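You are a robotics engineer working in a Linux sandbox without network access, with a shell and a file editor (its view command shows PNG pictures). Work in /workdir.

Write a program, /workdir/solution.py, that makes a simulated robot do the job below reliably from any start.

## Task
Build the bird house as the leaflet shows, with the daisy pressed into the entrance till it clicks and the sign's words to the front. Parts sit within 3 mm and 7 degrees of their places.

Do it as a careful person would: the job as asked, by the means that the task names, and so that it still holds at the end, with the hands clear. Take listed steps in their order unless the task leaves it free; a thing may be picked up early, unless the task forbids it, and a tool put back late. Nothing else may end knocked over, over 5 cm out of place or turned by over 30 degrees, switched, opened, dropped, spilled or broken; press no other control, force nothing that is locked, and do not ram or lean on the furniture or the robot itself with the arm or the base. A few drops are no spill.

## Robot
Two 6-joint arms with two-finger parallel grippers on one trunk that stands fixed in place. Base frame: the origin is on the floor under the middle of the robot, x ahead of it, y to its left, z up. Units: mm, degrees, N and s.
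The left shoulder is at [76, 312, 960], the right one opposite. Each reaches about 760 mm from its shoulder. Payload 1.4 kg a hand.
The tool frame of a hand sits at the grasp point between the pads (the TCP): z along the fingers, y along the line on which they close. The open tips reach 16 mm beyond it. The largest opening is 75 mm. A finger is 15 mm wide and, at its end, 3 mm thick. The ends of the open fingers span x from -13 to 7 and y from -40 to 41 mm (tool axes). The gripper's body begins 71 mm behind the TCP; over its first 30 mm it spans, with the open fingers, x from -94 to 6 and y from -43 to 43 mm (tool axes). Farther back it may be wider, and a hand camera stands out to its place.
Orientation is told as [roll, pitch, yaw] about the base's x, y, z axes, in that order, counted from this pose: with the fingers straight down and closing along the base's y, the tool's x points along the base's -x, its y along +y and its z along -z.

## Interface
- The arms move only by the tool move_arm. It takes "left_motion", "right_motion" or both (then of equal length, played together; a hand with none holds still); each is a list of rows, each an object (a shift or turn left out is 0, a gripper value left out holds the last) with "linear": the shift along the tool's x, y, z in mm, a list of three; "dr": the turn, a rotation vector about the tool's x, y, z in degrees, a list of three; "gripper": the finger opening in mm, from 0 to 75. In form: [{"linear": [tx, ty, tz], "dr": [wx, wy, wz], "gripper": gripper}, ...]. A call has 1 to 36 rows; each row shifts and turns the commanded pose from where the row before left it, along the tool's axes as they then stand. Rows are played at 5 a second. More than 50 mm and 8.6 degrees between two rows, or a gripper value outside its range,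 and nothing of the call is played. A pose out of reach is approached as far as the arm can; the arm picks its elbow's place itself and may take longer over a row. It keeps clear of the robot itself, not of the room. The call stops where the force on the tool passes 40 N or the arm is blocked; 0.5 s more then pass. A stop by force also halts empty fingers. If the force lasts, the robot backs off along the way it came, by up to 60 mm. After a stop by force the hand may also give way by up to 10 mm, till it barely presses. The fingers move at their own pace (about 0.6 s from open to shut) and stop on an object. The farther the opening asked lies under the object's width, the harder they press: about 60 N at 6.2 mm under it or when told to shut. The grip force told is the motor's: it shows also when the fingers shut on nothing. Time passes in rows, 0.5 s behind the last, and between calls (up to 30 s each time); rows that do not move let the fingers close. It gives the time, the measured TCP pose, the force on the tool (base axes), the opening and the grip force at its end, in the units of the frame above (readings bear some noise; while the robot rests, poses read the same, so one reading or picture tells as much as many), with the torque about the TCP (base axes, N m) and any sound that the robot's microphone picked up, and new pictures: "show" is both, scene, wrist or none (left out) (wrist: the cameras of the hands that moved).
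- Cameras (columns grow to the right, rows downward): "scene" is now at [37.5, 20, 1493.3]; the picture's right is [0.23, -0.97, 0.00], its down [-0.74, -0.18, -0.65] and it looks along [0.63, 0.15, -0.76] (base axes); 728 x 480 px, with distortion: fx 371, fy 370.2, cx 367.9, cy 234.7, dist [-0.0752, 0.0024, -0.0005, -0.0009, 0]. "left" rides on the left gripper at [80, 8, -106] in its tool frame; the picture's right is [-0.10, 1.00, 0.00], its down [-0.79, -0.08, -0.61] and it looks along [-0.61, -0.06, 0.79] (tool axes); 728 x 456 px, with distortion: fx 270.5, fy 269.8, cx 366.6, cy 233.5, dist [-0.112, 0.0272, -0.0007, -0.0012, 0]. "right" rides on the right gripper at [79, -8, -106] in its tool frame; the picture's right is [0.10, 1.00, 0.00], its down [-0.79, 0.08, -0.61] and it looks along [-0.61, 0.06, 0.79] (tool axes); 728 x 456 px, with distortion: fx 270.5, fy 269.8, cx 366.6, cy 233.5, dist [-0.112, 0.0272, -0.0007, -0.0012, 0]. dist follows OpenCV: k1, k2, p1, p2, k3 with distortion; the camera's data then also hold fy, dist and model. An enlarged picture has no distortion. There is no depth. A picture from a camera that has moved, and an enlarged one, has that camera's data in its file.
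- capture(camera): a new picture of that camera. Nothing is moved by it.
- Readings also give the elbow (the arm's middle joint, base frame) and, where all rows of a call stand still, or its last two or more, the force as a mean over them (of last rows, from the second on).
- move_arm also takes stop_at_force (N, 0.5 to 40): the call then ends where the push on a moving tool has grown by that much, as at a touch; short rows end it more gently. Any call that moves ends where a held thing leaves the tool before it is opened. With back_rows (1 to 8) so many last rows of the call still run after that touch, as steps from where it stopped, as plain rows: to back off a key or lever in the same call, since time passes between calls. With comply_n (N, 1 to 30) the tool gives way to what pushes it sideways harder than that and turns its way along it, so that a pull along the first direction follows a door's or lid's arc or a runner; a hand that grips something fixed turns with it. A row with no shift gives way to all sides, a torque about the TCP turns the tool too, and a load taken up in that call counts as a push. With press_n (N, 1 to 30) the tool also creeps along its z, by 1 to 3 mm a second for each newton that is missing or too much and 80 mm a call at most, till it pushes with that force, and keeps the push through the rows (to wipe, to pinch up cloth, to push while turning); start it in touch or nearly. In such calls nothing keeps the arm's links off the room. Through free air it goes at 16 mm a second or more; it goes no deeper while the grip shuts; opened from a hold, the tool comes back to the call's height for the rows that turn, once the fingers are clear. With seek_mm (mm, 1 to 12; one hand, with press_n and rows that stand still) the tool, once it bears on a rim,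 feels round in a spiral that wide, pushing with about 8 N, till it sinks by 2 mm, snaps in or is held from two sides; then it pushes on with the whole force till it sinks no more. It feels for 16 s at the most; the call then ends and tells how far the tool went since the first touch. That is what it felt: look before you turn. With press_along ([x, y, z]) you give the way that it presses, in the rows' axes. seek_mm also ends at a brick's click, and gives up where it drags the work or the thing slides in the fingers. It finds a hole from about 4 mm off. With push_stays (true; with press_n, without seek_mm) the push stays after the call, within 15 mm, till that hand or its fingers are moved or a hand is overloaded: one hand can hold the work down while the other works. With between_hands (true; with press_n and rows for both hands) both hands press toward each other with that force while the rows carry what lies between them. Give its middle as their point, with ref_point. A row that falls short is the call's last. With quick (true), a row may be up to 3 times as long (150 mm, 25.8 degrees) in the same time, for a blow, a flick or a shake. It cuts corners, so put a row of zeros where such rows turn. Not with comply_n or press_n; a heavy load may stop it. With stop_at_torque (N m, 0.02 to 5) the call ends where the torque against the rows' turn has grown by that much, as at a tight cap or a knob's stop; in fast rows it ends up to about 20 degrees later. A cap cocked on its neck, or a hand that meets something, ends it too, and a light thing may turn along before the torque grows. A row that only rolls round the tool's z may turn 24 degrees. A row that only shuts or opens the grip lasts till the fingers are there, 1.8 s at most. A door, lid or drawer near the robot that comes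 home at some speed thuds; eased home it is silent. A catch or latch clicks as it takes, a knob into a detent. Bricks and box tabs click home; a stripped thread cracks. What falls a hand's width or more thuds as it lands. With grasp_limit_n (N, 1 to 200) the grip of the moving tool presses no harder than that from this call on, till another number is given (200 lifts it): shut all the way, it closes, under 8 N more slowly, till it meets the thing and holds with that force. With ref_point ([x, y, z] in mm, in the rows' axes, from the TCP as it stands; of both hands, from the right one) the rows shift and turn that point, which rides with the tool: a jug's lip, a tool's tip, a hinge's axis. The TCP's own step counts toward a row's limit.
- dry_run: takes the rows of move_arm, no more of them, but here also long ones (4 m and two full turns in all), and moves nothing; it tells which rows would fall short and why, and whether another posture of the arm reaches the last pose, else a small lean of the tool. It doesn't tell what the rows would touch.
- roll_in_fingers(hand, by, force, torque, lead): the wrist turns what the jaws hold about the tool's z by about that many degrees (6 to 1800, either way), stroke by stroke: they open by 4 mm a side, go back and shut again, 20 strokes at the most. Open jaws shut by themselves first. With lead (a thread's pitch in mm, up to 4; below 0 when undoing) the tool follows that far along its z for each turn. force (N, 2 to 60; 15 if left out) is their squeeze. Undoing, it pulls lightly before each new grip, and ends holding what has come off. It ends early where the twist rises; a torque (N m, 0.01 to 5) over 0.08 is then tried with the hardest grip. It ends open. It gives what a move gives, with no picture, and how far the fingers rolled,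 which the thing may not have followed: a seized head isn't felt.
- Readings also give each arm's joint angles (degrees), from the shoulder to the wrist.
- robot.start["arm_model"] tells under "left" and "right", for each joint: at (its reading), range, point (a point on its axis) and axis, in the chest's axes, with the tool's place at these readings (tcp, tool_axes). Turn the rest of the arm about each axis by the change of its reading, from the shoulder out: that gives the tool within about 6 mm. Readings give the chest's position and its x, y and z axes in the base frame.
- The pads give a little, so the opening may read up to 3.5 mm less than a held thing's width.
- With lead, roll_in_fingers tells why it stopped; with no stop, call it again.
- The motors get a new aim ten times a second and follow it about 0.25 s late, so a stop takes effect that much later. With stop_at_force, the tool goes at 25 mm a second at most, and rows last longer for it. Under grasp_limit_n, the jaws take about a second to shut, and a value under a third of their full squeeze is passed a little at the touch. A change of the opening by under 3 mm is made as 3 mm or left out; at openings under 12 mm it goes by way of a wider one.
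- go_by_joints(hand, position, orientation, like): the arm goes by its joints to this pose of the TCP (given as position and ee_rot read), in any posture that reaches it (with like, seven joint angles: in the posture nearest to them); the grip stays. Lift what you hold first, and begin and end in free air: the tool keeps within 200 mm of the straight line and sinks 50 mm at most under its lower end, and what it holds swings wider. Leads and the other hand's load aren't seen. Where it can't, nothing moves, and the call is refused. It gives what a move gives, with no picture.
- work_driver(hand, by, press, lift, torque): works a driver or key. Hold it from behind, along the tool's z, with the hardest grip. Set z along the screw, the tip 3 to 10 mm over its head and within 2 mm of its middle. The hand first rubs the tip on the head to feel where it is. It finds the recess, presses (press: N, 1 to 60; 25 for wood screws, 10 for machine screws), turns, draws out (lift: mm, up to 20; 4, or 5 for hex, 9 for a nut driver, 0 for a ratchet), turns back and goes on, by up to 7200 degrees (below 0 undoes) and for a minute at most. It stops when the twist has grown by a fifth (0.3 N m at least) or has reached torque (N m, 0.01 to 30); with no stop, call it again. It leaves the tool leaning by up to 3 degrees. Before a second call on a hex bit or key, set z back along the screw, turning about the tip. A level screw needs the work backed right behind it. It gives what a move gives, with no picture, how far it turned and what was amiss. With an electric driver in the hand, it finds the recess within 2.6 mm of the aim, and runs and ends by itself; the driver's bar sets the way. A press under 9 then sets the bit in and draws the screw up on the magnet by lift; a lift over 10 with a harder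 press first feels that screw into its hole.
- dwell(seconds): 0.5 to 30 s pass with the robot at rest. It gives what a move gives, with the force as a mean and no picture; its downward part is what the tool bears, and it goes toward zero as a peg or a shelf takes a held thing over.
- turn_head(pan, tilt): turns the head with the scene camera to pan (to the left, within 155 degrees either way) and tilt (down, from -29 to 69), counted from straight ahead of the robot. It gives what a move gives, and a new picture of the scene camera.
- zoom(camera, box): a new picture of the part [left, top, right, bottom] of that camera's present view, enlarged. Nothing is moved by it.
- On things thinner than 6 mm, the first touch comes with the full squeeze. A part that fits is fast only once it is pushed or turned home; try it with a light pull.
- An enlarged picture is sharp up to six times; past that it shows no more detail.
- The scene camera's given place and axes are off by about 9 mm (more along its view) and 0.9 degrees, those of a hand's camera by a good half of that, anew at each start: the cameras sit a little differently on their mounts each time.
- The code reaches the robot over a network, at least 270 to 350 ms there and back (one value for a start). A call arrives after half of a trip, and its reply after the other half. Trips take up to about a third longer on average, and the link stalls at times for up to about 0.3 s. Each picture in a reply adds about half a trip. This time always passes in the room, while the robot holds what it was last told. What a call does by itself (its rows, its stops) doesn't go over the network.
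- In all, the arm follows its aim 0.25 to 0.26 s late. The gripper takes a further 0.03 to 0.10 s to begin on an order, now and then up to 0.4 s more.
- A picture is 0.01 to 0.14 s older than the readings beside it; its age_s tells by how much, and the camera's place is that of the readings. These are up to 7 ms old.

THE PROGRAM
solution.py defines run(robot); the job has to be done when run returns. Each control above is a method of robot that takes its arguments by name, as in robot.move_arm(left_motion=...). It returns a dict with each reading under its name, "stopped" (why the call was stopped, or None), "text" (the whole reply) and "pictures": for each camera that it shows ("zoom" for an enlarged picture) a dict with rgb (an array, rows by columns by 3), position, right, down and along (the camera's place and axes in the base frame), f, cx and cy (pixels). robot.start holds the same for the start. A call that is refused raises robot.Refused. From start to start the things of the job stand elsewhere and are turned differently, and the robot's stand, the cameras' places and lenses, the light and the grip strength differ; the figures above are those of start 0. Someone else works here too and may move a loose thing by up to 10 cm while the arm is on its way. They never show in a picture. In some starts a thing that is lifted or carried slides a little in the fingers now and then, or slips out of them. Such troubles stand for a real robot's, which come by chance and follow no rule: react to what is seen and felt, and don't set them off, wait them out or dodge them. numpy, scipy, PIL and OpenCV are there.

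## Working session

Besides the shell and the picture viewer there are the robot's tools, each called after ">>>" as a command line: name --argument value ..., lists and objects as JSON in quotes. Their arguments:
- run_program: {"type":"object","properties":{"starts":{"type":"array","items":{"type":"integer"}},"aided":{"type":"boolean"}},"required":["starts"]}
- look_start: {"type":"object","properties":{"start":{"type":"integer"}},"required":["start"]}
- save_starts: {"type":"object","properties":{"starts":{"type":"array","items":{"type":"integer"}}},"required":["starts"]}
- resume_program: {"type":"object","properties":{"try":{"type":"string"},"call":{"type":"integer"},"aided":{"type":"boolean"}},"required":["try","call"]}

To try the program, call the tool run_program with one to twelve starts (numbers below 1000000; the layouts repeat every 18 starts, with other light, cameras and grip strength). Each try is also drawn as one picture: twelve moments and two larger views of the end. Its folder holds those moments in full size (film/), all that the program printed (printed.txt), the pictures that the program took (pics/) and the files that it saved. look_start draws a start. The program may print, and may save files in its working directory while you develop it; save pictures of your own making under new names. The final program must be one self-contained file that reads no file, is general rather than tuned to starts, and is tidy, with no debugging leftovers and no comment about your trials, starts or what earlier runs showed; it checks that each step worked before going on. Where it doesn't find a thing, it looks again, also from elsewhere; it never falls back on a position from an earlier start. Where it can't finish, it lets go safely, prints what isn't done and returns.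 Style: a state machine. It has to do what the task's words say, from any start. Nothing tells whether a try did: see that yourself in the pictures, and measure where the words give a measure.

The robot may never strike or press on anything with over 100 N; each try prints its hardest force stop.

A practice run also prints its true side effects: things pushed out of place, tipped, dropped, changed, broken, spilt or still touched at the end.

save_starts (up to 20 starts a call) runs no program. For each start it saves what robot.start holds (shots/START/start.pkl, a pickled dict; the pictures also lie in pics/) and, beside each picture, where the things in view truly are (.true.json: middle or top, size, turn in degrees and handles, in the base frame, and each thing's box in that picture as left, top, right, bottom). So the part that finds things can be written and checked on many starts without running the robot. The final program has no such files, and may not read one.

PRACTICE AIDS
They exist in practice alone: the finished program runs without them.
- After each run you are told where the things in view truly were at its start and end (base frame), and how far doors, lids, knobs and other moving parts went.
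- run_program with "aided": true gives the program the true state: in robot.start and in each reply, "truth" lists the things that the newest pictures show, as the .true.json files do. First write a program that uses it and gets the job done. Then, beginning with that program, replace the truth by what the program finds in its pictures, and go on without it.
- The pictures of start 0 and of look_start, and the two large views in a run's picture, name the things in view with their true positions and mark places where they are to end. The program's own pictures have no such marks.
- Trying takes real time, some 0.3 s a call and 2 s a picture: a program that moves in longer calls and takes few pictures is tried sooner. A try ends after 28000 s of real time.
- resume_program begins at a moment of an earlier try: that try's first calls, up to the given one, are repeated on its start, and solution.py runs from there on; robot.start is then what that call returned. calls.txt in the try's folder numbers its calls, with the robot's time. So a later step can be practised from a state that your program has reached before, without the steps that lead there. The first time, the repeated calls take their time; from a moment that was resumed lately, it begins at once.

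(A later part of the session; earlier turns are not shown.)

```bash
cd /workdir && cat src/h_job.py src/e_plan.py
```

```text
# ---------------------------------------------------------------- the job

PATIENCE = 24  # surveys and setbacks in a row that bring the house no further
GRACE = 6  # so many more serve to put a held part away


class Job:
    """The state machine: each state is a method that gives the next one."""

    def __init__(self, robot):
        self.link = Link(robot)
        self.scene = Scene(self.link)
        self.hands = [Hand(self.link, name, self.scene) for name in ("left", "right")]
        for hand, other in zip(self.hands, self.hands[::-1]):
            hand.other = other
        self.unready = list(self.hands)
        self.part = self.plan = self.steadying = self.righting = self.base = None
        self.fruitless, self.fewest_open, self.leeway, self.roof_lifts = 0, len(STEPS), 1.0, 0

    def run(self, state):
        while state:
            try:
                state = state()
            except Trouble as trouble:
                print(f"Setback: {trouble}.")
                self.fruitless += 1
                state = self.recover if self.fruitless < PATIENCE + GRACE else self.give_up

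    @property
    def holder(self):
        return next((hand for hand in self.hands if hand.part), None)

    def survey(self):
        self.fruitless, self.plan = self.fruitless + 1, None
        if self.fruitless > PATIENCE + (GRACE if self.holder else 0):
            return self.give_up
        for hand in self.hands:
            hand.park()
        self.scene.survey()
        return self.take_bearings if self.unready else self.choose

    def take_bearings(self):
        self.unready[0].take_bearings()
        self.unready.pop(0).park()
        self.scene.origin = np.mean([hand.errors[12:15] for hand in self.hands], 0)
        return self.take_bearings if self.unready else self.survey

    def choose(self):
        """Picks the next step of the leaflet, the part for it and the way to get it there."""
        scene, steps = self.scene, self.scene.open_steps()
        if len(steps) < self.fewest_open:
            self.fruitless, self.fewest_open = 0, len(steps)
        self.righting = None if self.holder or self.fruitless > PATIENCE / 2 else self.plan_righting()
        if self.righting:
            return self.set_right
        if not steps:
            return self.finish
        kind, held = STEPS[steps[0]].kind, self.holder and [self.holder.part]
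        if held and (held[0].kind is not kind or self.holder.setbacks > 2 or self.fruitless > PATIENCE):
            return self.stow
        can_shove = scene.astray() > 1 and not held and len(steps) < len(STEPS)
        if can_shove and steps[0] <= 4 and scene.astray() > self.leeway:
            return self.turn_plate
        goal = scene.slot(steps[0])
        if len(steps) == len(STEPS):
            goal = min(map(scene.slot, (2, 3)), key=lambda place: norm(place.pose[:3, 3] - self.hands[0].shoulder))
        parts = held or sorted((part for part in scene.standing() if part.kind is kind and part.step is None),
                               key=lambda part: norm(part.pose[:3, 3] - scene.bases["plate"][:3, 3]))
        if not parts:
            return self.lift_roof if self.plan_lift() else self.search
        for planner in (self.plan_direct, self.plan_by_socket, self.plan_by_rest):
            for self.part in parts:
                self.plan = planner(self.part, goal)
                if self.plan:
                    return self.steady if held else self.pick
            if can_shove:
                return self.turn_plate
        if held:
            return self.stow
        if self.plan_lift():
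            return self.lift_roof
        raise Trouble(f"the {kind.name} cannot be brought to its place")

    def plan_lift(self):
        """Plans to take up the loose roof if it may hide a part or be in a hand's way. Gives the plan; or None."""
        scene, roof = self.scene, self.scene.parts[ROOF_STEP]
        if (roof.pose is None or scene.open_steps()[0] >= ROOF_STEP or self.roof_lifts > 2
                or ROOF.distance(roof.pose, scene.busy_spots()).min() > 120):
            return None
        here = Place(scene, "right", inv(scene.bases["right"]) @ roof.pose, 0)
        self.part, self.plan = roof, self.plan_direct(roof, here)
        return self.plan

    def lift_roof(self):
        """The survey then shows what was under the roof, so that it can be stowed clear of that."""
        self.roof_lifts += 1
        self.plan.arm.take(self.part, self.plan)
        return self.survey

    def search(self):
        """Looks with the hands' cameras for parts that the head's camera does not show."""
        for hand in self.hands:
            hand.look_around()
            hand.park()
        return self.survey

    def stow(self):
        """Gets rid of a held part that cannot go to its place now."""
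        hand = self.holder
        self.part, room = hand.part, hand.room()
        stops = self.scene.rests(self.part) + (self.scene.holders(self.part.kind) if hand.setbacks < 5 else [])
        self.plan = min((direct_plan([hand], self.part, stop, room) for stop in stops), key=cost_of, default=None)
        if self.plan and hand.setbacks < 7:
            return self.carry
        hand.put_down()
        return self.survey

    def plan_direct(self, part, goal):
        hands = sorted(self.hands, key=lambda hand: norm(hand.shoulder - part.pose[:3, 3]))
        if part.kind is not A_DAISY:
            return direct_plan(hands, part, goal, hands[0].room(part))
        gable = self.scene.built(goal.guides[0])
        for hand in hands:
            helper = hand.other
            found = ways(helper, gable.kind, STEADYING, self.scene.pose_of(gable), Z, helper.room(gable), PICK_PLAY)
            for grasp in sorted(found, key=lambda grasp: grasp.cost + found[grasp].cost)[:3]:
                balls = arm_balls(helper, helper.solve([found[grasp].part @ grasp.hand])[0], hand_balls(12))[0]
                if plan := direct_plan([hand], part, goal, Room(self.scene.obstacles(part), balls)):
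                    self.steadying = gable, grasp, found[grasp]
                    return plan
        return None

    def plan_by_socket(self, part, goal):
        return detour_plan(self.hands, part, goal, self.scene.sockets(part, goal), self.hands[0].room(part))

    def plan_by_rest(self, part, goal):
        stops = self.scene.sockets(part, goal) + self.scene.rests(part)
        return detour_plan(self.hands, part, goal, stops, self.hands[0].room(part))

    def plan_righting(self):
        """A hand, and how it can set right a built-in part that is askew; or None."""
        for part, motion in self.scene.askew(min(1.4 + 0.25 * self.fruitless, TOLERANCE)):
            pose = self.scene.pose_of(part)
            options = [(grasp.cost + way.cost, hand, part, grasp, way, motion) for hand in self.hands for grasp, way
                       in ways(hand, part.kind, RIGHTING[part.kind], pose, Z, hand.room(part), PICK_PLAY).items()]
            if options:
                return min(options, key=lambda option: option[0])[1:]
        return None

    def set_right(self):
        hand, *how = self.righting
        hand.set_right(*how)
        return self.survey

    @property
    def two_handed(self):
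        return self.part.kind is A_DAISY and self.plan.goal.step is not None

    def turn_plate(self):
        scene = self.scene
        if scene.astray() < 4:
            self.leeway += 0.4
        strokes = [(stroke, hand, handle) for handle in map(scene.built, range(8)) if handle
                   for hand in self.hands if (stroke := hand.stroke(handle, scene.way_home()))]
        if not strokes:
            raise Trouble("the plate cannot be turned")
        stroke, hand, handle = min(strokes, key=lambda option: option[0][0])
        hand.shove(handle, *stroke[1:])
        return self.survey

    def pick(self):
        self.plan.arm.take(self.part, self.plan)
        return self.steady

    def steady(self):
        """The other hand takes hold of the gable into which the daisy is pressed."""
        if self.two_handed:
            self.plan.arm.other.grasp(*self.steadying)
        return self.carry

    def carry(self):
        self.base = self.plan.arm.carry(self.plan)
        return self.insert

    def insert(self):
        hand = self.plan.arm
        if not self.plan.goal.sink:
            hand.lay_down(self.plan, self.base)
        elif self.two_handed:
            hand.press_home(hand.enter(self.plan, self.base))
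            return self.release_both
        else:
            hand.push_home(hand.enter(self.plan, self.base), self.plan.goal.sink)
        return self.release

    def release(self):
        self.plan.arm.let_go(self.plan.grasp, self.plan.place)
        return self.check

    def release_both(self):
        """The click has told that the daisy is fast in the gable."""
        hand, goal = self.plan.arm, self.plan.goal
        hand.part, self.part.held, self.part.step, self.part.seat = None, False, goal.step, goal.slot
        hand.let_go(self.plan.grasp, self.plan.place)
        hand.other.let_go(*self.steadying[1:], PICK_PLAY)
        return self.survey

    def check(self):
        """Looks, from a second place if need be, whether the part sits as it should."""
        hand, part, goal = self.plan.arm, self.part, self.plan.goal
        seat = hand.sight_seat(part, self.plan)
        if seat is None or not seated(part.kind, goal.slot, seat):
            hand.step_back()
            seat = hand.sight_seat(part, self.plan)
        if seat is None:
            raise Trouble(f"the {part.kind.name} is not to be seen in its place")
        self.scene.settle(part, goal, seat)
        if part.step != goal.step:
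            raise Trouble(f"the {part.kind.name} does not sit right")
        return self.survey

    def recover(self):
        if self.holder:
            self.holder.setbacks += 1
            self.holder.taken_by.cost += 1.0
        elif self.plan:
            self.plan.grasp.cost += 1.5
        for hand in sorted(self.hands, key=lambda hand: not hand.part):
            hand.back_off()
        return self.survey

    def finish(self):
        undone = [STEPS[step].kind.name for step in self.scene.open_steps()]
        undone += [f"setting the {part.kind.name} straight" for part, _ in self.scene.askew(TOLERANCE)]
        print(f"Not done: {', '.join(undone)}." if undone else "The bird house is built.")

    def give_up(self):
        for hand in self.hands:
            for action in (hand.back_off, hand.park, *[hand.put_down, hand.park] * bool(hand.part)):
                try:
                    action()
                except Trouble as trouble:
                    print(f"While letting go: {trouble}.")
        return self.finish


def run(robot):
    job = Job(robot)
    job.run(job.survey)


# ---------------------------------------------------------------- planning clear moves

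def finger_balls():
    """Small balls (x, y, z, radius) over both faces of the finger that closes from +y."""
    rows = []
    for z in (16, 12, 7, 1, -6, -14, -23, -33, -45, -57):
        back = np.interp(z, (-55, -33, 16), (-88, -52, -6))
        thick = np.interp(z, (-60, -46, -12, 16), (24, 22, 7.7, 2.5))
        margin = np.interp(z, (-50, 16), (3, 1))
        for x in np.linspace(back, 6, 3 + int((6 - back) / 14)):
            rows += [(x, 0, z, 1), (x, thick, z, margin)]
    return np.array(rows)


FINGER_BALLS = finger_balls()
TABLE = hull(block(2000, 2400, 700, TABLE_TOP, 800)), np.eye(4)
STAND = hull(block(*2 * STAND_CORNER[:2], 600, STAND_CORNER[2]))
# The leaflet on its stand, the nail lamp and the plants, from the middle between the two boards.
CUSHION = np.sign(oval(2, 2, corners=16)) * np.abs(oval(2, 2, corners=16)) ** 0.5
SCENERY = hull(Prism([(190, TABLE_TOP), (420, TABLE_TOP), (300, 1040)], -220, 230, UPRIGHT),
               Prism(CUSHION * (93, 106) + (146, -578), TABLE_TOP, 795),
               Prism(CUSHION * (83, 90) + (148, -578), 795, 843),
               block(400, 900, TABLE_TOP, 1050, 540, -700))


def hand_balls(opening):
    finger = FINGER_BALLS + (0, opening / 2, 0, 0)
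    return np.concatenate([finger, finger * (1, -1, 1, 1), BODY_BALLS])


def arm_balls(arm, joints, balls):
    """The hand's balls and those of the forearm, for rows of joint readings."""
    return with_forearm(balls, *arm.forward(np.reshape(joints, (-1, 6)))[:2])


class Room:
    """What stands in the way: shapes at their poses, and the balls of the other arm."""

    FAR = 36.0

    def __init__(self, things, balls=None):
        self.solids, self.balls = [(solid, inv(pose)) for shape, pose in things for solid in shape.solids], balls

    def gap(self, balls):
        """For each row of balls the least distance to anything."""
        flat = balls.reshape(-1, 4)
        gap = np.full(len(flat), self.FAR)
        reach = flat[:, 3:] + self.FAR
        for solid, back in self.solids:
            p = apply(solid.back @ back, flat[:, :3])
            near = (p + reach > (*solid.outline.min(0), solid.low)) & (p - reach < (*solid.outline.max(0), solid.high))
            near = np.flatnonzero(near.all(1))
            if len(near):
                gap[near] = np.minimum(gap[near], solid.depth(apply(back, flat[near, :3])) - flat[near, 3])
        if self.balls is not None:
            for ball in self.balls:
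                gap = np.minimum(gap, norm(flat[:, :3] - ball[:3]) - flat[:, 3] - ball[3])
        return gap.reshape(balls.shape[:-1]).min(-1)


def route(arm, goal, room, balls, margin):
    """True poses that lead the hand clear to the goal, by way of raised postures where needed; or None."""
    (end,), (slack,) = arm.solve([goal])
    ends = np.array([arm.joints, end])
    end_gaps, end_places = room.gap(arm_balls(arm, ends, balls)), arm.forward(ends)[0][:, :3, 3]
    if slack < margin / 6 or end_gaps[1] < -4:
        return None
    legs, least_slack = {}, min(arm.chain.room(ends).min(), 2) - 1

    def leg(a, b):
        if (a, b) not in legs:
            steps = int(np.abs(np.subtract(a, b) * (3, 3, 2, 1.5, 1.5, 1)).max() / 7) + 2
            joints = np.linspace(a, b, steps)
            away = norm(arm.forward(joints)[0][:, None, :3, 3] - end_places)
            needed = np.minimum(margin, (end_gaps - 1.5 + 0.15 * away).min(1))
            free = arm.chain.room(joints).min() > least_slack
            legs[a, b] = joints[1:] if free and (room.gap(arm_balls(arm, joints, balls)) >= needed).all() else None
        return legs[a, b]

    def climbs(joints):
        """Chains of postures that lead up from one, straight at first or not, each with its cost."""
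        (lifted,), (room_left,) = arm.solve(shift(0, 0, 50) @ arm.forward(joints[None])[0])
        for cost, chain in [(0, [joints]), (12, [joints, lifted])][:1 + (room_left > 2)]:
            yield cost, list(map(tuple, chain))
            for lift, fold in itertools.product((4, 9, 15, 24, 35), (0, 18)):
                yield cost + lift + fold, list(map(tuple, chain + [arm.chain.raised(chain[-1], lift, fold)]))

    for _, stations in sorted((a + b, up + down[::-1]) for (a, up), (b, down) in itertools.product(*map(climbs, ends))):
        pairs = list(zip(stations, stations[1:]))
        if all(leg(*pair) is not None for pair in sorted(pairs, key=lambda pair: norm(np.subtract(*pair)))):
            return [pose for pair in pairs for pose in arm.forward(leg(*pair))[0]][:-1] + [goal]
    return None


Way = collections.namedtuple("Way", "cost part back")
Plan = collections.namedtuple("Plan", "cost arm grasp pick place goal")
PICK_PLAY, PLACE_PLAY, RISE, HOVER = 14, 8, 35, 18


def opening_for(grasp, play):
    return min(75, grasp.width + play)


def backs(hand, length=45.0):
    """The shifts by which an open hand may leave a part: along its fingers, more upward, or straight up."""
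    return [unit(up * Z - hand[:3, 2]) * length for up in (0, 1.5, 50)]


def shows_mouth(arm, kind, grasp):
    """Whether the hand's camera sees the mouth of a part that is held so, and what is beyond it."""
    return arm.sees(grasp.hand, kind.mouth).all() and arm.sees(grasp.hand, kind.mouth - 20 * Z).any()


@functools.cache
def usable_grasps(arm, kind, rough=False):
    """The grasps at which the open hand is clear of the part itself; but for the rough ones, those to put it in by."""
    own = Room([(kind.solid, np.eye(4))])
    chosen = kind.grasps + kind.rough if rough else [g for g in kind.grasps if shows_mouth(arm, kind, g)]
    return [g for g in chosen if own.gap(placed(hand_balls(opening_for(g, PICK_PLAY)), g.hand))[0] > 0]


def screened(arm, kind, grasp, part, room):
    """Whether things hide the mouth of a part at this pose from the camera of the hand that holds it."""
    eye = (part @ grasp.hand @ arm.mount)[:3, 3]
    lines = [np.linspace((*point, 4), (*eye, 4), 24)[2:] for point in apply(part, kind.mouth)]
    return (room.gap(np.array(lines)) < 0).all()


def ways(arm, kind, chosen, pose, out, room, play, twins=None, sink=0):
    """For each chosen grasp that works with the part at this pose, its best Way.

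    The shift out frees the part. With sink, the part is to be put in that deep there.
    """
    options = [(grasp, pose @ twin) for grasp in chosen for twin in twins or kind.twins
               if (pose @ twin @ grasp.hand)[2, 2] < 0.4]
    if not options:
        return {}
    hands = np.array([shift(0, 0, 2 * grasp.low) @ part @ shift(0, 0, grasp.shortfall(sink)) @ grasp.hand
                      for grasp, part in options])
    joints, slack = arm.solve(hands)
    clear = (slack > 3) & (room.gap(arm_balls(arm, joints, BODY_BALLS)) > 0.5)
    options, hands = list(itertools.compress(options, clear)), hands[clear]
    if not options:
        return {}
    stations = np.array([[hand] + [shift(out * share) @ part @ grasp.hand for share in (0.5, 1)]
                         + [shift(back * share) @ hand for back in backs(hand) for share in (0.3, 0.6, 1)]
                         for (grasp, part), hand in zip(options, hands)])
    joints, slack = arm.solve(stations.reshape(-1, 4, 4))
    found = {}
    for (grasp, part), hand, joints, slack in zip(options, hands, joints.reshape(-1, 12, 6), slack.reshape(-1, 12)):
        if slack[:3].min() < 3:
            continue
        balls = arm_balls(arm, joints, hand_balls(opening_for(grasp, play)))
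        gap = room.gap(balls)
        gap[3:][Room([(kind.solid, part)]).gap(balls[3:]) <= 0] = 0
        blind = 3 if sink and screened(arm, kind, grasp, part @ shift(0, 0, sink + 4), room) else 0
        for n, back in enumerate(backs(hand)):
            used = [0, 1, 2, 3 + 3 * n, 4 + 3 * n, 5 + 3 * n]
            if slack[used].min() > 3 and gap[used].min() > 0.5:
                cost = blind + 8 / slack[used].min() + 4 / (1 + gap[used].min()) + 0.3 * abs(n - (grasp.width > 66))
                if grasp not in found or cost < found[grasp].cost:
                    found[grasp] = Way(cost, part, back)
    return found


def pick_ways(arm, part, chosen, room):
    """The ways in which the arm can take a part; of a part that it holds, the one in which it has it."""
    if part.held:
        return {arm.present_grasp(): Way(0, None, None)} if arm.part is part else {}
    return ways(arm, part.kind, chosen, part.pose, part.out, room, PICK_PLAY)


def place_ways(arm, kind, chosen, goal, room, play=PLACE_PLAY):
    chosen = [grasp for grasp in chosen if not goal.sink or shows_mouth(arm, kind, grasp)]
    return ways(arm, kind, chosen, goal.pose, goal.out, room, play, sink=goal.sink)


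def best_plan(arm, picks, places, goal):
    return min((Plan(grasp.cost + picks[grasp].cost + places[grasp].cost + goal.cost, arm, grasp, picks[grasp],
                     places[grasp], goal) for grasp in picks if grasp in places), key=cost_of, default=None)


def cost_of(option):
    return np.inf if option is None else option.cost


def direct_plan(arms, part, goal, room):
    """The best way to take a part to its goal with one grasp; or None."""
    best = None
    for arm in arms:
        usable = usable_grasps(arm, part.kind)
        for first in range(0, 1 if part.held else len(usable), 16):
            if cost_of(best) < usable[first].cost + goal.cost + 1:
                break
            picks = pick_ways(arm, part, usable[first:first + 16], room)
            best = min(best, best_plan(arm, picks, place_ways(arm, part.kind, picks, goal, room), goal), key=cost_of)
    return best


def detour_plan(arms, part, goal, stops, room):
    """The first leg of a way to the goal on which the part is put down and taken anew, once or twice; or None."""
    def at(place, play):
        return {arm: place_ways(arm, part.kind, usable_grasps(arm, part.kind), place, room, play) for arm in arms}

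    def leg(picks, places, end):
        return min((best_plan(arm, picks[arm], places[arm], end) for arm in arms), key=cost_of)

    picks = {arm: pick_ways(arm, part, usable_grasps(arm, part.kind, True), room) for arm in arms}
    at_goal = at(goal, PLACE_PLAY)
    if not any(picks.values()) or not any(at_goal.values()):
        return None
    at_stops = [at(stop, PICK_PLAY) for stop in stops]
    firsts = [leg(picks, {arm: place_ways(arm, part.kind, picks[arm], stop, room) for arm in arms}, stop)
              for stop in stops]
    onward = [cost_of(leg(found, at_goal, goal)) for found in at_stops]
    totals = np.add(list(map(cost_of, firsts)), onward)
    if not np.isfinite(totals).any():
        totals = np.array([first.cost + min([cost_of(leg(found, other, stop)) + cost for stop, other, cost
                                             in zip(stops, at_stops, onward) if cost < np.inf], default=np.inf)
                           if first else np.inf for first, found in zip(firsts, at_stops)])
    return firsts[totals.argmin()]._replace(cost=totals.min()) if np.isfinite(totals).any() else None
```

```bash
cd /workdir && cat src/d_arm.py
```

```text
# ---------------------------------------------------------------- arms

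JOINTS = [0, 1, 3, 4, 5, 6]
STIFFNESS = np.array([80, 80, 80, 15, 10, 10])  # N m per radian
FINEST = 5.0  # pixels per mm, beyond which no picture is enlarged
STAND_CORNER = np.array([142, 423, 894])
BODY_BALLS = np.array([(x, y, z, 11) for x in np.linspace(-87, -1, 6) for y in np.linspace(-36, 36, 5)
                       for z in (-68, -94)]
                      + [(-44, 0, -120, 50), (-44, 0, -160, 55), (90, 0, -118, 28), (60, 0, -122, 16),
                         (30, 0, -125, 16)])


def placed(balls, poses):
    """Balls (x, y, z, radius) at each of several poses."""
    poses = np.array(poses).reshape(-1, 4, 4)
    centres = balls[:, :3] @ poses[:, :3, :3].swapaxes(1, 2) + poses[:, None, :3, 3]
    return np.concatenate([centres, np.broadcast_to(balls[:, 3:], centres.shape[:2] + (1,))], 2)


def with_forearm(balls, tools, points):
    """A hand's balls and those of its forearm, for tool poses and the joints' points that go with them."""
    share = np.linspace(0, 1, 5)[:, None]
    forearm = points[:, 2:3] * (1 - share) + points[:, 3:4] * share
    return np.concatenate([placed(balls, tools), np.concatenate([forearm, np.full((len(tools), 5, 1), 52)], 2)], 1)


class Chain:
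    """The joints of one arm."""

    def __init__(self, model, chest):
        self.rest = np.array(model["at"])[JOINTS]
        self.range = np.array(model["range"])[JOINTS]
        self.points = np.array(model["point"])[JOINTS] + chest
        self.axes = unit(np.array(model["axis"])[JOINTS])
        self.tool = frame(Rotation.from_matrix(np.array(model["tool_axes"]).T).as_matrix(), model["tcp"] + chest)
        self.skews = np.array([np.cross(np.eye(3), axis) for axis in self.axes])
        self.squares = self.skews @ self.skews

    def forward(self, joints):
        """Tool poses, and the joints' points and axes, for rows of joint angles."""
        angles = np.radians(joints - self.rest)[..., None, None]
        turns = np.eye(3) + np.sin(angles) * self.skews + (1 - np.cos(angles)) * self.squares
        links = np.tile(np.eye(4), (len(joints), 6, 1, 1))
        links[..., :3, :3] = turns
        links[..., :3, 3] = self.points - np.einsum("njab,jb->nja", turns, self.points)
        for k in range(1, 6):
            links[:, k] = links[:, k - 1] @ links[:, k]
        points = np.einsum("njab,jb->nja", links[..., :3, :3], self.points) + links[..., :3, 3]
        return links[:, 5] @ self.tool, points, np.einsum("njab,jb->nja", links[..., :3, :3], self.axes)

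    def solve(self, poses):
        """Joint angles for tool poses, and how far each misses its pose."""
        poses = np.array(poses).reshape(-1, 4, 4)
        side = self.axes[0, 2]
        away = poses[:, :3, 3] - self.points[0]
        heading = np.degrees(np.arctan2(away[:, 1], away[:, 0]))
        twist = wrap(np.degrees(np.arctan2(-poses[:, 0, 1], poses[:, 1, 1])) - heading)
        joints = np.tile([0.0, 50.0, 75.0, 35.0, 90.0, 0.0], (len(poses), 1))
        joints[:, 0], joints[:, 5] = side * heading, -side * twist
        for _ in range(16):
            tools, points, axes = self.forward(joints)
            miss = np.c_[poses[:, :3, 3] - tools[:, :3, 3],
                         200 * Rotation.from_matrix(poses[:, :3, :3] @ tools[:, :3, :3].swapaxes(1, 2)).as_rotvec()]
            if norm(miss).max() < 0.05:
                break
            slopes = np.concatenate([np.cross(axes, tools[:, None, :3, 3] - points), 200 * axes], 2)
            step = np.degrees(np.linalg.solve(slopes @ slopes.swapaxes(1, 2) + 40 * np.eye(6),
                                              slopes @ miss[..., None]))[..., 0]
            joints += step * np.minimum(1, 25 / (np.abs(step).max(1, keepdims=True) + 1e-9))
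        return joints, norm(miss)

    def ends(self, joints):
        """The upper ends of the joints' ways; the wrist's comes earlier the farther the upper arm leans out."""
        return self.range[:, 1] - joints[..., 1:2].clip(0) * (0, 0, 0, 0.19, 0, 0)

    def room(self, joints):
        """What is left to the ends of the joints' ways, to the stretched arm and to the robot's own stand."""
        balls = with_forearm(BODY_BALLS, *self.forward(joints)[:2])
        to_stand = norm((np.abs(balls[..., :3]) - STAND_CORNER).clip(0)) - balls[..., 3] - 10
        return np.c_[joints - self.range[:, 0], self.ends(joints) - joints, (joints[:, 2] - 15) / 2, to_stand].min(1)

    def raised(self, joints, lift, fold):
        """A higher posture, and with fold one that is nearer to the shoulder."""
        joints = joints + (0, -lift - fold, fold, lift, 0, 0)
        return joints.clip(self.range[:, 0] + 5, self.ends(joints) - 5)


SIDEWAYS = frame(np.array([Y, Z, X]).T)
FINGER_FACE = np.array([(0.6, 14.7), (2.55, 14.7), (7.7, -12.7), (22.15, -46.5), (0.6, -46.5)])
FINGER_MARKS = {side: Shape([], [mark(FINGER_FACE * (side, 1), 6.0, SIDEWAYS)], 1.0) for side in (-1, 1)}
FINGER_PROFILE = np.array([(-0.7, 17), (3.5, 17), (9, -12), (24.5, -47), (26, -62), (1, -62)])
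FINGER_BLADE = np.array([(7, 17), (-7, 17), (-52, -33), (-88, -55), (-88, -62), (7, -62)])
FINGERS = {side: Shape([Prism(FINGER_PROFILE * (side, 1), -6, 7, SIDEWAYS), slab(FINGER_BLADE, 4, 1.5 * side)], (), 50)
           for side in (-1, 1)}
PALM = Shape([block(102, 90, -90, -59, -43)], (), 50)


def finger_rim(points):
    return (points[:, 2] > -45) & ((np.abs(points[:, 1]) > 1) | (points[:, 2] > 14.6))


class Arm:
    """One arm with its hand and camera. It learns where the hand truly is from what that camera sees.

    The unknowns are six joint offsets, six joint gains, a shift of the shoulder and a shift and turn of the tool.
    """

    SPREAD = np.r_[1.3, 1, 1, 3, 3, 3, [0.5] * 6, 12, 12, 4, [2.5] * 3, [0.4] * 3]
    NOISE = np.r_[[0.9] * 3, [0.18] * 3]

    def __init__(self, link, name):
        start = link.robot.start
        self.link, self.name, self.side = link, name, 1 if name == "left" else -1
        self.chain = Chain(start["arm_model"][name], np.array(start["chest position"]))
        self.shoulder = self.chain.points[0]
        self.lens = View(start["pictures"][name])
        self.mount = inv(self.read) @ self.lens.pose
        self.errors, self.covariance = np.zeros(len(self.SPREAD)), np.diag(self.SPREAD ** 2)
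        self.aim = self.read

    def reading(self, key):
        return self.link.latest[f"{self.name}_{key}"]

    @property
    def read(self):
        angles = Rotation.from_euler("xyz", self.reading("ee_rot"), degrees=True)
        return frame(angles.as_matrix(), self.reading("position")) @ DOWN

    @property
    def joints(self):
        return np.array(self.reading("joint angles"))[JOINTS]

    @property
    def gap(self):
        return self.reading("finger_gap")

    @property
    def force(self):
        return np.array(self.reading("force"))

    @property
    def pose(self):
        return self.model(self.read, self.joints, self.errors)

    @property
    def lag(self):
        """Where the aim lies, seen from the hand."""
        return inv(self.read) @ self.aim

    def bent(self, joints, errors):
        return joints + errors[:6] + errors[6:12] * (joints - (0, 40, 70, 50, 90, 0)) / 50

    def model(self, read, joints, errors):
        plain, true = self.chain.forward(np.array([joints, self.bent(joints, errors)]))[0]
        return shift(errors[12:15]) @ true @ inv(plain) @ read @ nudge(errors[15:])

    def forward(self, joints):
        """True tool poses, and the joints' points and axes, for rows of joint readings."""
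        tools, points, axes = self.chain.forward(self.bent(joints, self.errors))
        return shift(self.errors[12:15]) @ tools @ nudge(self.errors[15:]), points + self.errors[12:15], axes

    def solve(self, goals):
        """Joint readings for true poses, and for each the room that the arm has left there."""
        joints, miss = self.chain.solve(shift(-self.errors[12:15]) @ np.array(goals) @ inv(nudge(self.errors[15:])))
        joints = 2 * joints - self.bent(joints, self.errors)
        return joints, np.where(miss < 1, self.chain.room(joints), -20 - miss)

    def reads_for(self, goals):
        """The readings at which the hand is truly at the goals."""
        joints = self.solve(goals)[0]
        return [read @ inv(self.model(read, q, self.errors)) @ goal
                for goal, q, read in zip(goals, joints, self.chain.forward(joints)[0])]

    def strain(self, force):
        """The lead of the aim at which the soft joints exert a force and no twist."""
        joints = self.joints
        tools, points, axes = self.forward(joints[None])
        levers = (tools[0, :3, 3] - points[0]) / 1000
        bend = np.degrees(np.cross(axes[0], levers) @ force / STIFFNESS)
        here, there = self.chain.forward(np.array([joints, joints + bend]))[0]
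        return inv(here) @ there

    def learn(self, pose, doubt):
        """Takes in that the hand has been seen at this pose; the doubt scales the noise of that sighting."""
        read, joints = self.read, self.joints
        for _ in range(2):
            guess = self.model(read, joints, self.errors)
            slopes = np.array([offset(guess, self.model(read, joints, self.errors + step)) / 0.1
                               for step in np.eye(len(self.errors)) * 0.1]).T
            spread = slopes @ self.covariance @ slopes.T + np.diag(2 * (doubt * self.NOISE) ** 2)
            gain = self.covariance @ slopes.T @ np.linalg.inv(spread)
            self.errors = self.errors + gain @ offset(guess, pose)
            self.covariance = self.covariance - gain @ slopes @ self.covariance
        self.covariance += np.diag((0.02 * self.SPREAD) ** 2)

    def cover(self, pose):
        """What of the hand, at a pose, may hide things from a camera."""
        return [(FINGERS[s], pose @ shift(0, s * self.gap / 2, 0)) for s in (-1, 1)] + [(PALM, pose)]

    def sees(self, pose, points):
        """Which points lie in the camera's view while the hand is at a pose."""
        return self.lens.inside(self.lens.pixels(apply(inv(pose @ self.mount), points)), 14)

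    def picture(self, points=None, margin=12):
        """A picture, placed in the tool's frame; enlarged so that it holds the points (in that frame) if given."""
        if points is None:
            view = self.link.capture(self.name)
        else:
            view = self.link.enlarge(self.name, self.lens, apply(inv(self.mount), points), margin)
        view.pose = self.mount
        return view

    def calibrate(self):
        """Finds where the camera sits on the hand, from the outline of the fingers at two openings."""
        items, given = [], self.mount
        for opening in (20, 75):
            self.grip(opening)
            view = self.picture([(6, y, z) for y in (-45, 45) for z in (16, -30)])
            items += [(view, FINGER_MARKS[s], lambda v, at=shift(0, s * self.gap / 2, 0):
                       given @ inv(nudge(v)) @ inv(given) @ at, (), finger_rim) for s in (-1, 1)]
        fit = Fit(items, [5, 5, 8, 0.4, 0.4, 0.4])
        fit.search(grid((11, 0.6), (11, 0.6), (18, 1.5), None, None, None), 2.4).refine((12, 8, 5, 3, 2, 2))
        if fit.support > 0.5:
            self.mount = given @ nudge(fit.value)
        return fit.support > 0.5

    def rows(self, reads, speed):
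        """Rows that take the aim through poses, starting and ending gently."""
        poses = [self.aim] + list(reads)
        lengths = [max(norm(d[:3]) / speed, norm(d[3:]) / min(7.5, speed / 3.5), 1e-6)
                   for d in map(offset, poses[:-1], poses[1:])]
        counts = np.maximum(1, np.ceil(lengths)).astype(int)
        steps = []
        for k, count in enumerate(counts):
            marks = list(np.arange(1, count + 1) / count)
            if k == 0 and lengths[k] > 0.9:
                marks.insert(0, 0.35 / count)
            if k == len(counts) - 1 and lengths[k] > 0.9:
                marks.insert(-1, 1 - 0.3 / count)
            steps += [between(poses[k], poses[k + 1], share) for share in marks]
        return steps

    def motion(self, steps):
        return [{"linear": d[:3].tolist(), "dr": d[3:].tolist()} for d in map(offset, [self.aim] + steps, steps)]

    def play(self, steps, opening=None, **options):
        """Takes the aim through these poses, one to a row where it can. Tells whether nothing stopped it."""
        steps = [between(a, b, (k + 1) / count) for a, b in zip([self.aim] + steps, steps)
                 for count in [1 + int(max(norm(offset(a, b).reshape(2, 3)) / (48, 8.3)))] for k in range(count)]
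        for first in range(0, len(steps), 36):
            part = steps[first:first + 36]
            rows = self.motion(part)
            if opening is not None:
                rows[0]["gripper"] = float(opening)
            reply = self.link.call("move_arm", **{f"{self.name}_motion": rows}, **options)
            cut = reply["stopped"] is not None or "out of reach" in reply["text"]
            self.aim = self.read if cut else part[-1]
            if cut:
                return False
        return True

    def grip(self, opening, **options):
        self.play([self.aim], opening, **options)

    def go(self, *goals, speed=30, lag=np.eye(4), **options):
        """Moves through true poses, allowing for a lag."""
        return self.play(self.rows([read @ lag for read in self.reads_for(goals)], speed), **options)

    def settle(self, goal, within=1.0):
        """Corrects the aim until the hand is at the goal, but does not force it there. Gives what it misses by."""
        wanted, first = self.reads_for([goal])[0], self.aim
        for _ in range(5):
            miss = offset(self.read, wanted)
            aim = self.aim @ nudge(miss * (1.0 if norm(miss[:3]) > 3 else 0.75))
            if norm(miss.reshape(2, 3)).max() < within or norm((aim - first)[:3, 3]) > 9:
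                break
            self.play(self.rows([aim], 10))
        return norm((self.read - wanted)[:3, 3])


class Link:
    """The line to the robot; it keeps the latest readings."""

    def __init__(self, robot):
        self.robot, self.latest = robot, dict(robot.start)

    def call(self, control, **arguments):
        try:
            reply = getattr(self.robot, control)(**arguments)
        except self.robot.Refused as refusal:
            raise Trouble(f"the robot refused a call ({refusal})") from refusal
        if "left_position" in reply:
            self.latest = reply
        return reply

    def capture(self, camera):
        return View(self.call("capture", camera=camera)["pictures"][camera])

    def enlarge(self, camera, lens, points, margin):
        """An enlarged picture that holds the points, which are given in the camera's axes."""
        pixels = lens.pixels(points)
        size = np.array([lens.width, lens.height])
        low, high = (pixels.min(0) - margin).clip(0, size), (pixels.max(0) + margin).clip(0, size)
        finest = lens.focal[0] / max(np.median(points[:, 2]), 100) / FINEST
        half = size * max(((high - low) / size).max(), 1 / 6, finest) / 2
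        if half[0] > 0.42 * size[0]:
            return self.capture(camera)
        middle = ((low + high) / 2).clip(half, size - half)
        box = [int(round(v)) for v in (*(middle - half), *(middle + half))]
        return View(self.call("zoom", camera=camera, box=box)["pictures"]["zoom"])
```

```bash
cd /workdir && cat src/c_parts.py; cat dev/ex_slide.py dev/spy.py
```

```text
# ---------------------------------------------------------------- the kit
# Each part has x to its right and y to its back, and its origin where it bears on what carries it.

def mirrored(half):
    """A whole outline from its right half, which is listed from the bottom up."""
    return list(half) + [(-x, z) for x, z in half[::-1] if x]


def peg(width, thick, length):
    return slab(mirrored([(width / 2 - 0.8, -length), (width / 2, 2.5 - length), (width / 2, 0)]), thick)


def on_faces(outline, thick):
    return [mark(outline, side * thick / 2, UPRIGHT) for side in (-1, 1)]


POST_HOLES = [(42, 64), (-42, 64), (42, -20), (-42, -20)]
PLATE = Shape([block(200, 160, -16, 0)],
              [mark(rectangle(13, 13, x, y), 0) for x, y in POST_HOLES]
              + [mark(rectangle(41, 5, x, -68), 0) for x in (-60, 60)] + [mark(rectangle(9, 5, -73.5, -46), 0)]
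              + [mark(oval(24, 13, x, y, 20), 0) for x, y in ((2, -38), (-2, -54), (2, -70))])

POST_SIDE = np.array([(10, -10, 0), (10, -2.6, 0), (5.7, -2.6, 0), (5.7, 2.6, 0), (10, 2.6, 0)])
POST = Shape([Prism(np.concatenate([apply(turn(Z * 90 * k), POST_SIDE)[:, :2] for k in range(4)]), 0, 100),
              peg(12, 12, 11)], (), 2.5)
WALL = Shape([slab(mirrored([(34, 0), (35.5, 3), (35.5, 97), (34, 100)]), 4)], (), 2.5)
GABLE_OUTLINE = mirrored([(34, 0), (35.5, 3), (35.5, 119), (0, 154)])
GABLE = Shape([slab(GABLE_OUTLINE, 4)], (), 2.5)
ENTRANCE_HEIGHT = 84
ENTRANCE = Shape([slab(GABLE_OUTLINE, 4)],
                 [rim for size in (25, 28, 39) for rim in on_faces(oval(size, size, 0, ENTRANCE_HEIGHT), 4)], 2.5)
PICKET = np.array(mirrored([(5, 0), (5, 33), (0, 40)]))
FENCE = Shape([slab(PICKET + (x, 0), 5) for x in (-24, -8, 8, 24)]
              + [block(64, 4, low, low + 7) for low in (0, 20)] + [peg(40, 4, 11)], (), 1.5)
SIGN = Shape([peg(8, 4, 11.5), block(15, 11, 0, 4), block(12, 4, 4, 46), slab(oval(48, 32, 0, 60), 6)], (), 1.5)
BIRD = Shape([Prism(oval(4, 4, corners=16), -11.5, -10), Prism(oval(6, 6, corners=16), -10, 0),
              Prism(oval(12, 12, corners=16), 0, 3.6, fillet=0.3), slab(oval(30, 22, 0, 13.9), 14, fillet=2),
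              slab(oval(14, 14, 11.4, 26.7), 12, fillet=1.2),
              slab([(17.5, 24.1), (25.5, 26.5), (17.5, 29.3)], 4, fillet=0.3),
              slab([(-12.4, 12.9), (-7.4, 20.1), (-23.2, 31.3), (-28.3, 24.1)], 6, fillet=0.8)],
             on_faces(oval(2.4, 2.4, 12.9, 28.6, 8), 12), 1.2)
PETAL = oval(16, 12.4, 19.3, 0, 16)
DAISY = Shape([Prism(ring(24, 17), -9, 0), Prism(ring(30, 17), 0, 15)]
              + [Prism(PETAL, 0, 3, turn(Z * 45 * k)) for k in range(8)], (), 1.5)
ROOF_SLOPE = [(0, 0), (66, -66), (69.5, -62.5), (3.5, 3.5)]
ROOF = Shape([slab(ROOF_SLOPE, 120), slab([(-x, z) for x, z in ROOF_SLOPE[::-1]], 120), block(14, 122, 2, 26),
              block(12, 78, -17.5, -4)], [mark(rectangle(6.7, 6.7), 26)])

BOARD = Shape([block(280, 300, -6, 0)], (), 6)
TABLE_TOP, BOARD_TOP, PLATE_TOP = 750.0, 756.0, 766.0

# Colours, as the two contrasts of View.tones less those of the table.
LAWN, BROWN, GREEN, WHITE = (0.47, 0.17), (-0.39, 0.32), (0.2, 0.14), (0.03, -0.09)
PINK, BLUE, YELLOW = (-0.3, 0.0), (0.6, -0.5), (-0.22, 0.8)


@dataclasses.dataclass(eq=False)
class Grasp:
    """The hand's pose in a part's frame, and the part's width between the fingers; low ones touch the table."""
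    hand: np.ndarray
    width: float
    tilt: float = 0.0
    cost: float = 0.0
    low: bool = False

    def shortfall(self, sink):
        """How far short of home the part has to be let go, because the fingers would meet its guides."""
        tips = apply(self.hand, [(-6, 0, 16), (6, 0, 16)])[:, 2].min()
        return max(0.0, sink + 3 - tips) if self.width > 66 else 0.0


def grasps(point, closing, width, depth=6.0, cost=0.0, turns=(0, 180), tilts=range(-120, 121, 10)):
    """Ways for the hand to hold a point of a part, at many tilts; closing is the heading of the closing line."""
    return [Grasp(tool_pose(point, closing - 90 + flip, tilt) @ shift(0, 0, -depth), width, tilt, cost)
            for flip in turns for tilt in tilts]


def tip_grasps(point, width, thick, cost, turns=(0, 180), spare=1.7):
    """Ways to hold a lying part across its width with the fingers' corners, which stay so far above its lower face."""
    found = []
    for flip, side, slant in itertools.product(turns, (-1, 1), range(-50, 51, 10)):
        tilt, down = side * (90 - slant), apply(turn(Z * (flip - 90)), side * X)
        hand = tool_pose(point, flip - 90, tilt) @ shift(side * 3.5 * np.sign(slant), 0, -13.5)
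        lowest = ((apply(hand, [(-6, 0, 16), (6, 0, 16)]) - point) @ down).max()
        found.append(Grasp(shift(down * (thick / 2 - spare - lowest)) @ hand, width, tilt, cost, spare < 2))
    return found


def grasps_along(heights, width, thick, turns=(0, 180), spare=1.7):
    return [grasp for z in heights for grasp in tip_grasps((0, 0, z), width, thick, 5 + spare / 7, turns, spare)]


def grasps_across(spans, thick):
    """Ways to hold a lying part between pairs of points (x, z) of its outline."""
    found = []
    for a, b in spans:
        (x, z), (wide, high) = np.add(a, b) / 2, np.subtract(b, a)
        span = shift(x, 0, z) @ turn(Y * np.degrees(np.arctan2(-high, wide)))
        found += [dataclasses.replace(grasp, hand=span @ grasp.hand)
                  for grasp in tip_grasps((0, 0, 0), np.hypot(wide, high), thick, 5)]
    return found


def ranked(holds, tilt, leeway=30):
    """The grasps, with a cost for straying from a tilt, best first."""
    return sorted((dataclasses.replace(g, cost=g.cost + (abs(g.tilt - tilt) / leeway) ** 1.5) for g in holds),
                  key=lambda g: g.cost)


def hull(*solids):
    return Shape(solids, (), 9)


def lying(height, middle, sides=(90, -90)):
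    """A part's poses on its faces, about the point of the table under its middle."""
    return [shift(0, 0, height) @ turn(X * side) @ shift(0, 0, -middle) for side in sides]


class Kind:
    """A kind of part.

    shape, solid: its look and its rough solid. patch: the piece of it that has the colour.
    twins: in how many turns about its z it is the same. rests: its poses on a flat top.
    mouth: its points that first meet its place, sink mm before it is home. slack: how far these may be off in x and y.
    wobble: how far it may sit off its place (mm and degrees). push: the most force with which it is put in.
    holds: its grasps. tilt: the hand's tilt that suits it best. rolls: whether it may roll between the fingers.
    rough: more grasps, by which it can be got out of an awkward spot where it lies.
    """

    def __init__(self, name, shape, solid, colour, twins, rests, mouth, sink, slack, wobble, holds, tilt=25,
                 patch=None, rolls=False, push=8, rough=()):
        self.rolls, self.push, self.rough = rolls, push, list(rough)
        self.name, self.shape, self.solid, self.colour, self.rests = name, shape, solid, colour, rests
        self.mouth, self.sink, self.slack, self.wobble = np.array(mouth, float), sink, np.array(slack), wobble
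        self.twins = [turn(Z * 360 * k / twins) for k in range(twins)]
        self.grasps = ranked(holds, tilt)
        self.balls = np.c_[solid.points, np.zeros(len(solid.points))]
        self.patch = solid if patch is None else hull(*shape.solids[patch])


PEG_WOBBLE, PANEL_WOBBLE = (0.5, 0.5, 0.5, 1, 1, 3), (0.8, 0.6, 0.5, 1, 0.8, 1)
PANEL_MOUTH = [(-34, 0, 0), (34, 0, 0)]
GABLE_SOLID = hull(slab(mirrored([(35.5, 0), (35.5, 119), (0, 154)]), 4))


def gable_grasps(turns):
    return (grasps((0, 0, 112), 0, 71, 9, 0, turns) + grasps((0, 0, 126), 90, 4, 6, 4, turns)
            + grasps((0, 0, 112), 90, 4, 6, 4.2, turns) + tip_grasps((0, 0, 112), 71, 4, 4, turns))


A_POST = Kind("post", POST, hull(block(20, 20, 0, 100), block(12, 12, -11, 0)), WHITE, 4,
              lying(10, 50, (90,)) + [shift(0, 0, 11)], [(0, 0, -11)], 11, (0.5, 0.5), PEG_WOBBLE,
              grasps((0, 0, 80), 90, 20, 3, turns=(0,)) + grasps((0, 0, 80), 90, 20, 11, 2, (0,)),
              rough=[g for spare in (4, 14) for g in grasps_along(range(8, 95, 14), 20, 20, (0,), spare)])
A_WALL = Kind("side wall", WALL, hull(block(71, 4, 0, 100)), GREEN, 2,
              lying(2, 50, (90,)), PANEL_MOUTH, 100, (1.3, 0.45), PANEL_WOBBLE,
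              grasps((0, 0, 90), 0, 71, 9, 0, (0,), range(-60, 61, 5)) + grasps((0, 0, 82), 90, 4, 6, 4, (0,))
              + grasps((0, 0, 89), 90, 4, 6, 4.4, (0,)) + grasps((-12, 0, 87), 90, 4, 6, 4.8)
              + tip_grasps((0, 0, 85), 71, 4, 4, (0,)), push=4, rough=grasps_along(range(10, 95, 14), 71, 4, (0,)))
A_GABLE = Kind("plain gable", GABLE, GABLE_SOLID, GREEN, 2,
               lying(2, 70, (90,)), PANEL_MOUTH, 100, (1.3, 0.45), PANEL_WOBBLE, gable_grasps((0,)), push=4,
               rough=grasps_along(range(10, 110, 14), 71, 4, (0,)))
AN_ENTRANCE = Kind("entrance gable", ENTRANCE, GABLE_SOLID, GREEN, 1,
                   lying(2, 70), PANEL_MOUTH, 100, (1.3, 0.45), PANEL_WOBBLE, gable_grasps((0, 180)), push=4,
                   rough=grasps_along(range(10, 110, 14), 71, 4))
A_DAISY = Kind("daisy", DAISY, hull(Prism(oval(24, 24, corners=8), -9, 0), Prism(oval(55, 55, corners=12), 0, 2),
                                    Prism(oval(30, 30, corners=24), 0, 15)), YELLOW, 8,
               [shift(0, 0, 9), shift(0, 0, 15) @ turn(X * 180)], [(0, 0, -9)], 9, (0.5, 0.5), PEG_WOBBLE,
               [g for closing in (0, 15, 30) for g in grasps((0, 0, 9.7), closing, 30, 12, turns=(0,))], 0,
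               slice(1, 2), True)
A_SIGN = Kind("sign", SIGN, hull(block(8, 4, -11.5, 0), block(15, 11, 0, 4), block(12, 4, 4, 46),
                                 slab(oval(48, 32, 0, 60, 12), 6)), PINK, 1,
              lying(4.3, 35), [(0, 0, -11.5)], 11.5, (0.7, 0.4), PEG_WOBBLE,
              grasps((0, 0, 60), 90, 6, 6, 1) + grasps((-12, 0, 63), 90, 6, 6, 1.2) + grasps((0, 0, 60), 0, 48, 5)
              + tip_grasps((0, 0, 60), 48, 6, 4), patch=slice(3, 4), rough=grasps_along((16, 30), 12, 7))
A_FENCE = Kind("fence", FENCE, hull(block(64, 5, 0, 27), block(58, 5, 27, 40), block(40, 4, -11, 0)), WHITE, 2,
               lying(2.5, 15, (90,)), [(-19, 0, -11), (19, 0, -11)], 11, (0.7, 0.4), (0.5, 0.5, 0.5, 2, 0.5, 1),
               grasps((0, 0, 24), 90, 5, 6, 0.5, (0,)) + grasps((0, 0, 23.5), 0, 64, 7, 0, (0,), range(-60, 61, 5))
               + [g for x in (12, 22) for g in grasps((x, 0, 26), 90, 5, 8, 0.5 + x / 40)]
               + tip_grasps((0, 0, 23.5), 64, 5, 4, (0,)), rough=grasps_along((3.5,), 64, 5, (0,)))
A_ROOF = Kind("roof", ROOF, hull(*ROOF.solids), WHITE, 2,
              [shift(0, 0, 66)], [(0, -39, -17.5), (0, 39, -17.5)], 17.5, (2.0, 0.7), (1, 1, 1, 1.5, 2, 1.5),
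              grasps((0, 0, 13), 0, 14, 11, turns=(0,)), push=0)
A_BIRD = Kind("bird", BIRD, hull(block(6, 6, -11, 0), block(12, 12, 0, 4), slab(oval(30, 21, 0, 14, 8), 14),
                                 block(14, 12, 20, 34, 12), block(53, 6, 22, 30, -1)), BLUE, 1,
              [shift(0, 0, 11.5)] + lying(7, 14), [(0, 0, -11.5)], 11.5, (0.5, 0.5), (0.5, 0.5, 0.5, 2, 2, 4),
              grasps((0, 0, 15), 90, 14, 8) + grasps((0, 0, 17), 90, 14, 8, 0.5, tilts=(-55, -45, -35, 35, 45, 55))
              + grasps((-1.2, 0, 25.5), 0, 53, 7, 1.0) + tip_grasps((-1.2, 0, 25.5), 53, 14, 2),
              patch=slice(3, 7), rolls=True, push=0,
              rough=grasps_across([((-3.5, -10.5), (26.5, 26)), ((1, -12), (11.5, 33.7)), ((0.5, -12), (-23.2, 31.3)),
                                   ((13.3, 8.8), (-26.5, 27))], 14))
PANELS = (A_WALL, A_GABLE, AN_ENTRANCE)
CROWN = (A_ROOF, A_BIRD)  # these sway along the ridge with the loose gables that carry them

# Grasps of parts that are built in: to steady the gable, and to set the roof or a post right.
STEADYING = ranked(grasps((0, 0, 131), 90, 4), 70, 15)
RIGHTING = {A_ROOF: ranked(grasps((0, -38, 15), 0, 14, 11), 25), A_POST: A_POST.grasps}

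# The leaflet's steps: each part, its place on the plate, and the earlier steps whose parts guide it there.
Step = collections.namedtuple("Step", "kind slot guides")
STEPS = [Step(A_POST, shift(x, y, 0), ()) for x, y in POST_HOLES] + [
    Step(A_WALL, standing(42, 22, 0, 90), (2, 0)), Step(A_WALL, standing(-42, 22, 0, 90), (3, 1)),
    Step(A_GABLE, shift(0, 64, 0), (1, 0)), Step(AN_ENTRANCE, shift(0, -20, 0), (3, 2)),
    Step(A_DAISY, shift(0, -22, ENTRANCE_HEIGHT) @ UPRIGHT, (7,)), Step(A_SIGN, shift(-73.5, -46, 0), ()),
    Step(A_FENCE, shift(-60, -68, 0), ()), Step(A_FENCE, shift(60, -68, 0), ()),
    Step(A_ROOF, shift(0, 22, 154), (7, 6)), Step(A_BIRD, shift(0, 22, 180), (12,))]
ROOF_STEP = 12

# The holders on the two boards: the part that each carries, its place, its hole's width and depth, and its height.
HOLDERS = {"left": [(A_POST, (x, -110, 12), (13, 13, 12)) for x in (105, 35, -35, -105)]
           + [(A_WALL, (x, -20, 0), (73, 5, 20)) for x in (65, -65)]
           + [(A_GABLE, (-65, 90, 0), (73, 5, 20)), (AN_ENTRANCE, (65, 90, 0), (73, 5, 20))],
           "right": [(A_SIGN, (95, -30, 12), (9, 5, 12)), (A_BIRD, (100, 85, 12), (6.4, 6.4, 12))]
           + [(A_FENCE, (x, -110, 12), (41, 5, 12)) for x in (-85, 15)]}


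def holder(place, size):
    (x, y, _), (w, d, h) = place, size
    return Shape([block(w + 12, d + 12, 0, h, x, y)],
                 [mark(rectangle(w, d, x, y), h), mark(rectangle(w + 12.2, d + 12.2, x, y), 0.1)], 1.5)


def board(holders):
    shapes = [holder(place, size) for _, place, size in holders]
    return Shape(BOARD.solids + [shape.solids[0] for shape in shapes], sum((shape.marks for shape in shapes), []), 5)


BOARDS = {side: board(holders) for side, holders in HOLDERS.items()}

# dev only: takes parts off the planned grasp, as if they had slid, and records a head picture with each look
SL={'rng':None,'true':None,'job':None,'log':[],'share':0.4}
_take=Hand.take
def _slid_take(s,part,plan):
    if SL['rng'] is None: SL['rng']=np.random.default_rng(int(abs(s.link.robot.start['right_position'][0]*1000)))
    U=SL['rng'].uniform;g=plan.grasp;k=part.kind;thin=g.width<15
    p=SL['share']*(2 if g.width<8 else 0.5 if k is A_POST else 1)
    if U()>p or g.low or part.pose[2,2]<.9 or getattr(part,'slid',0)>1 or k is A_DAISY:
        _take(s,part,plan);SL['true']=s.hold;return
    part.slid=getattr(part,'slid',0)+1
    most={A_POST:24,A_WALL:12 if thin else 9,A_GABLE:8,AN_ENTRANCE:8,A_SIGN:12 if thin else 4,A_FENCE:13 if thin else 3,A_ROOF:10,A_BIRD:6 if thin else 2}[k]
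    d,a=U(min(3,most/2),most),U(-9,9)*(U()<.6)*(.4 if k is A_ROOF else 1)
    hand=shift(0,0,d)@g.hand@shift(0,0,10)@turn(Y*a)@shift(0,0,-10)
    if s.solve([plan.pick.part@hand])[1][0]<3: _take(s,part,plan);SL['true']=s.hold;return
    g2=dataclasses.replace(g,hand=hand);note('SLIDE',k.name,round(d,1),round(a,1))
    _take(s,part,plan._replace(grasp=g2));SL['true']=s.hold
    s.hold=s.first_hold=s.hold@hand@inv(g.hand);s.taken_by=g
Hand.take=_slid_take
_ji=Job.__init__
def _j(s,r): _ji(s,r);SL['job']=s
Job.__init__=_j
_sh=Hand.sight_held
def _held(s,views,*a):
    v=s.scene.close_view(s.part.kind.shape,s.pose@s.first_hold,25)
    save_state(SL['job'],'held');SL['log'].append((SPY._n,s.name,[w.call for w in views],v.pose,SL['true']))
    pickle.dump(SL['log'],open('held.pkl','wb'))
    try: _sh(s,views,*a)
    finally: note('  holderr',offset(inv(SL['true']),inv(s.hold)).round(1))
Hand.sight_held=_held


import pickle, time, sys, traceback
np.set_printoptions(precision=2,suppress=True,linewidth=170)
LOG=[]
class Spy:
    def __init__(s,robot):
        s._r=robot;s.start=robot.start;s.Refused=robot.Refused;s._n=globals().get('CALL0',0);s._f=open('spy.txt','w');s.truth=robot.start.get('truth');s._t=0
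    def __getattr__(s,name):
        def f(**k):
            r=getattr(s._r,name)(**k);s._n+=1
            if r.get('truth'): s.truth=r['truth']
            h='left' if 'left_motion' in k or k.get('camera')=='left' or k.get('hand')=='left' else 'right'
            extra=[l for l in r['text'].split('\n') if not l.startswith(('time_s','left','right','chest','head pan'))]
            line=f"{s._n} {name} "+str({a:(len(b) if 'motion' in a else b) for a,b in k.items()})
            if 'left_position' in r:
                s._t=r['time_s']
                line+=f" t={r['time_s']} p={r[h+'_position']} r={r[h+'_ee_rot']} f={r[h+'_force']} gap={r[h+'_finger_gap']} g={r[h+'_grip_force']}"
                odd=[a for a in r if not a.startswith(('time_s','left','right','chest','head pan','text','pictures','truth','stopped'))]
                line+=f" stopped={r['stopped']} "+str({a:r[a] for a in odd})+' | '.join(extra)[:300]
            if 'reach' in r['text']: line+=' TEXT '+' | '.join(l for l in r['text'].split('\n') if 'reach' in l)[:600]
            s._f.write(line+'\n');s._f.flush()
            return r
        return f
_run=run
def run(robot):
    global SPY
    SPY=Spy(robot)
    try: _run(SPY)
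    except Exception: traceback.print_exc(file=sys.stdout)
    pickle.dump(LOG,open('log.pkl','wb'));pickle.dump((STATES,PLAYS),open('states.pkl','wb'))
    print('cpu',time.process_time(),'calls',SPY._n,'t',SPY._t)
```

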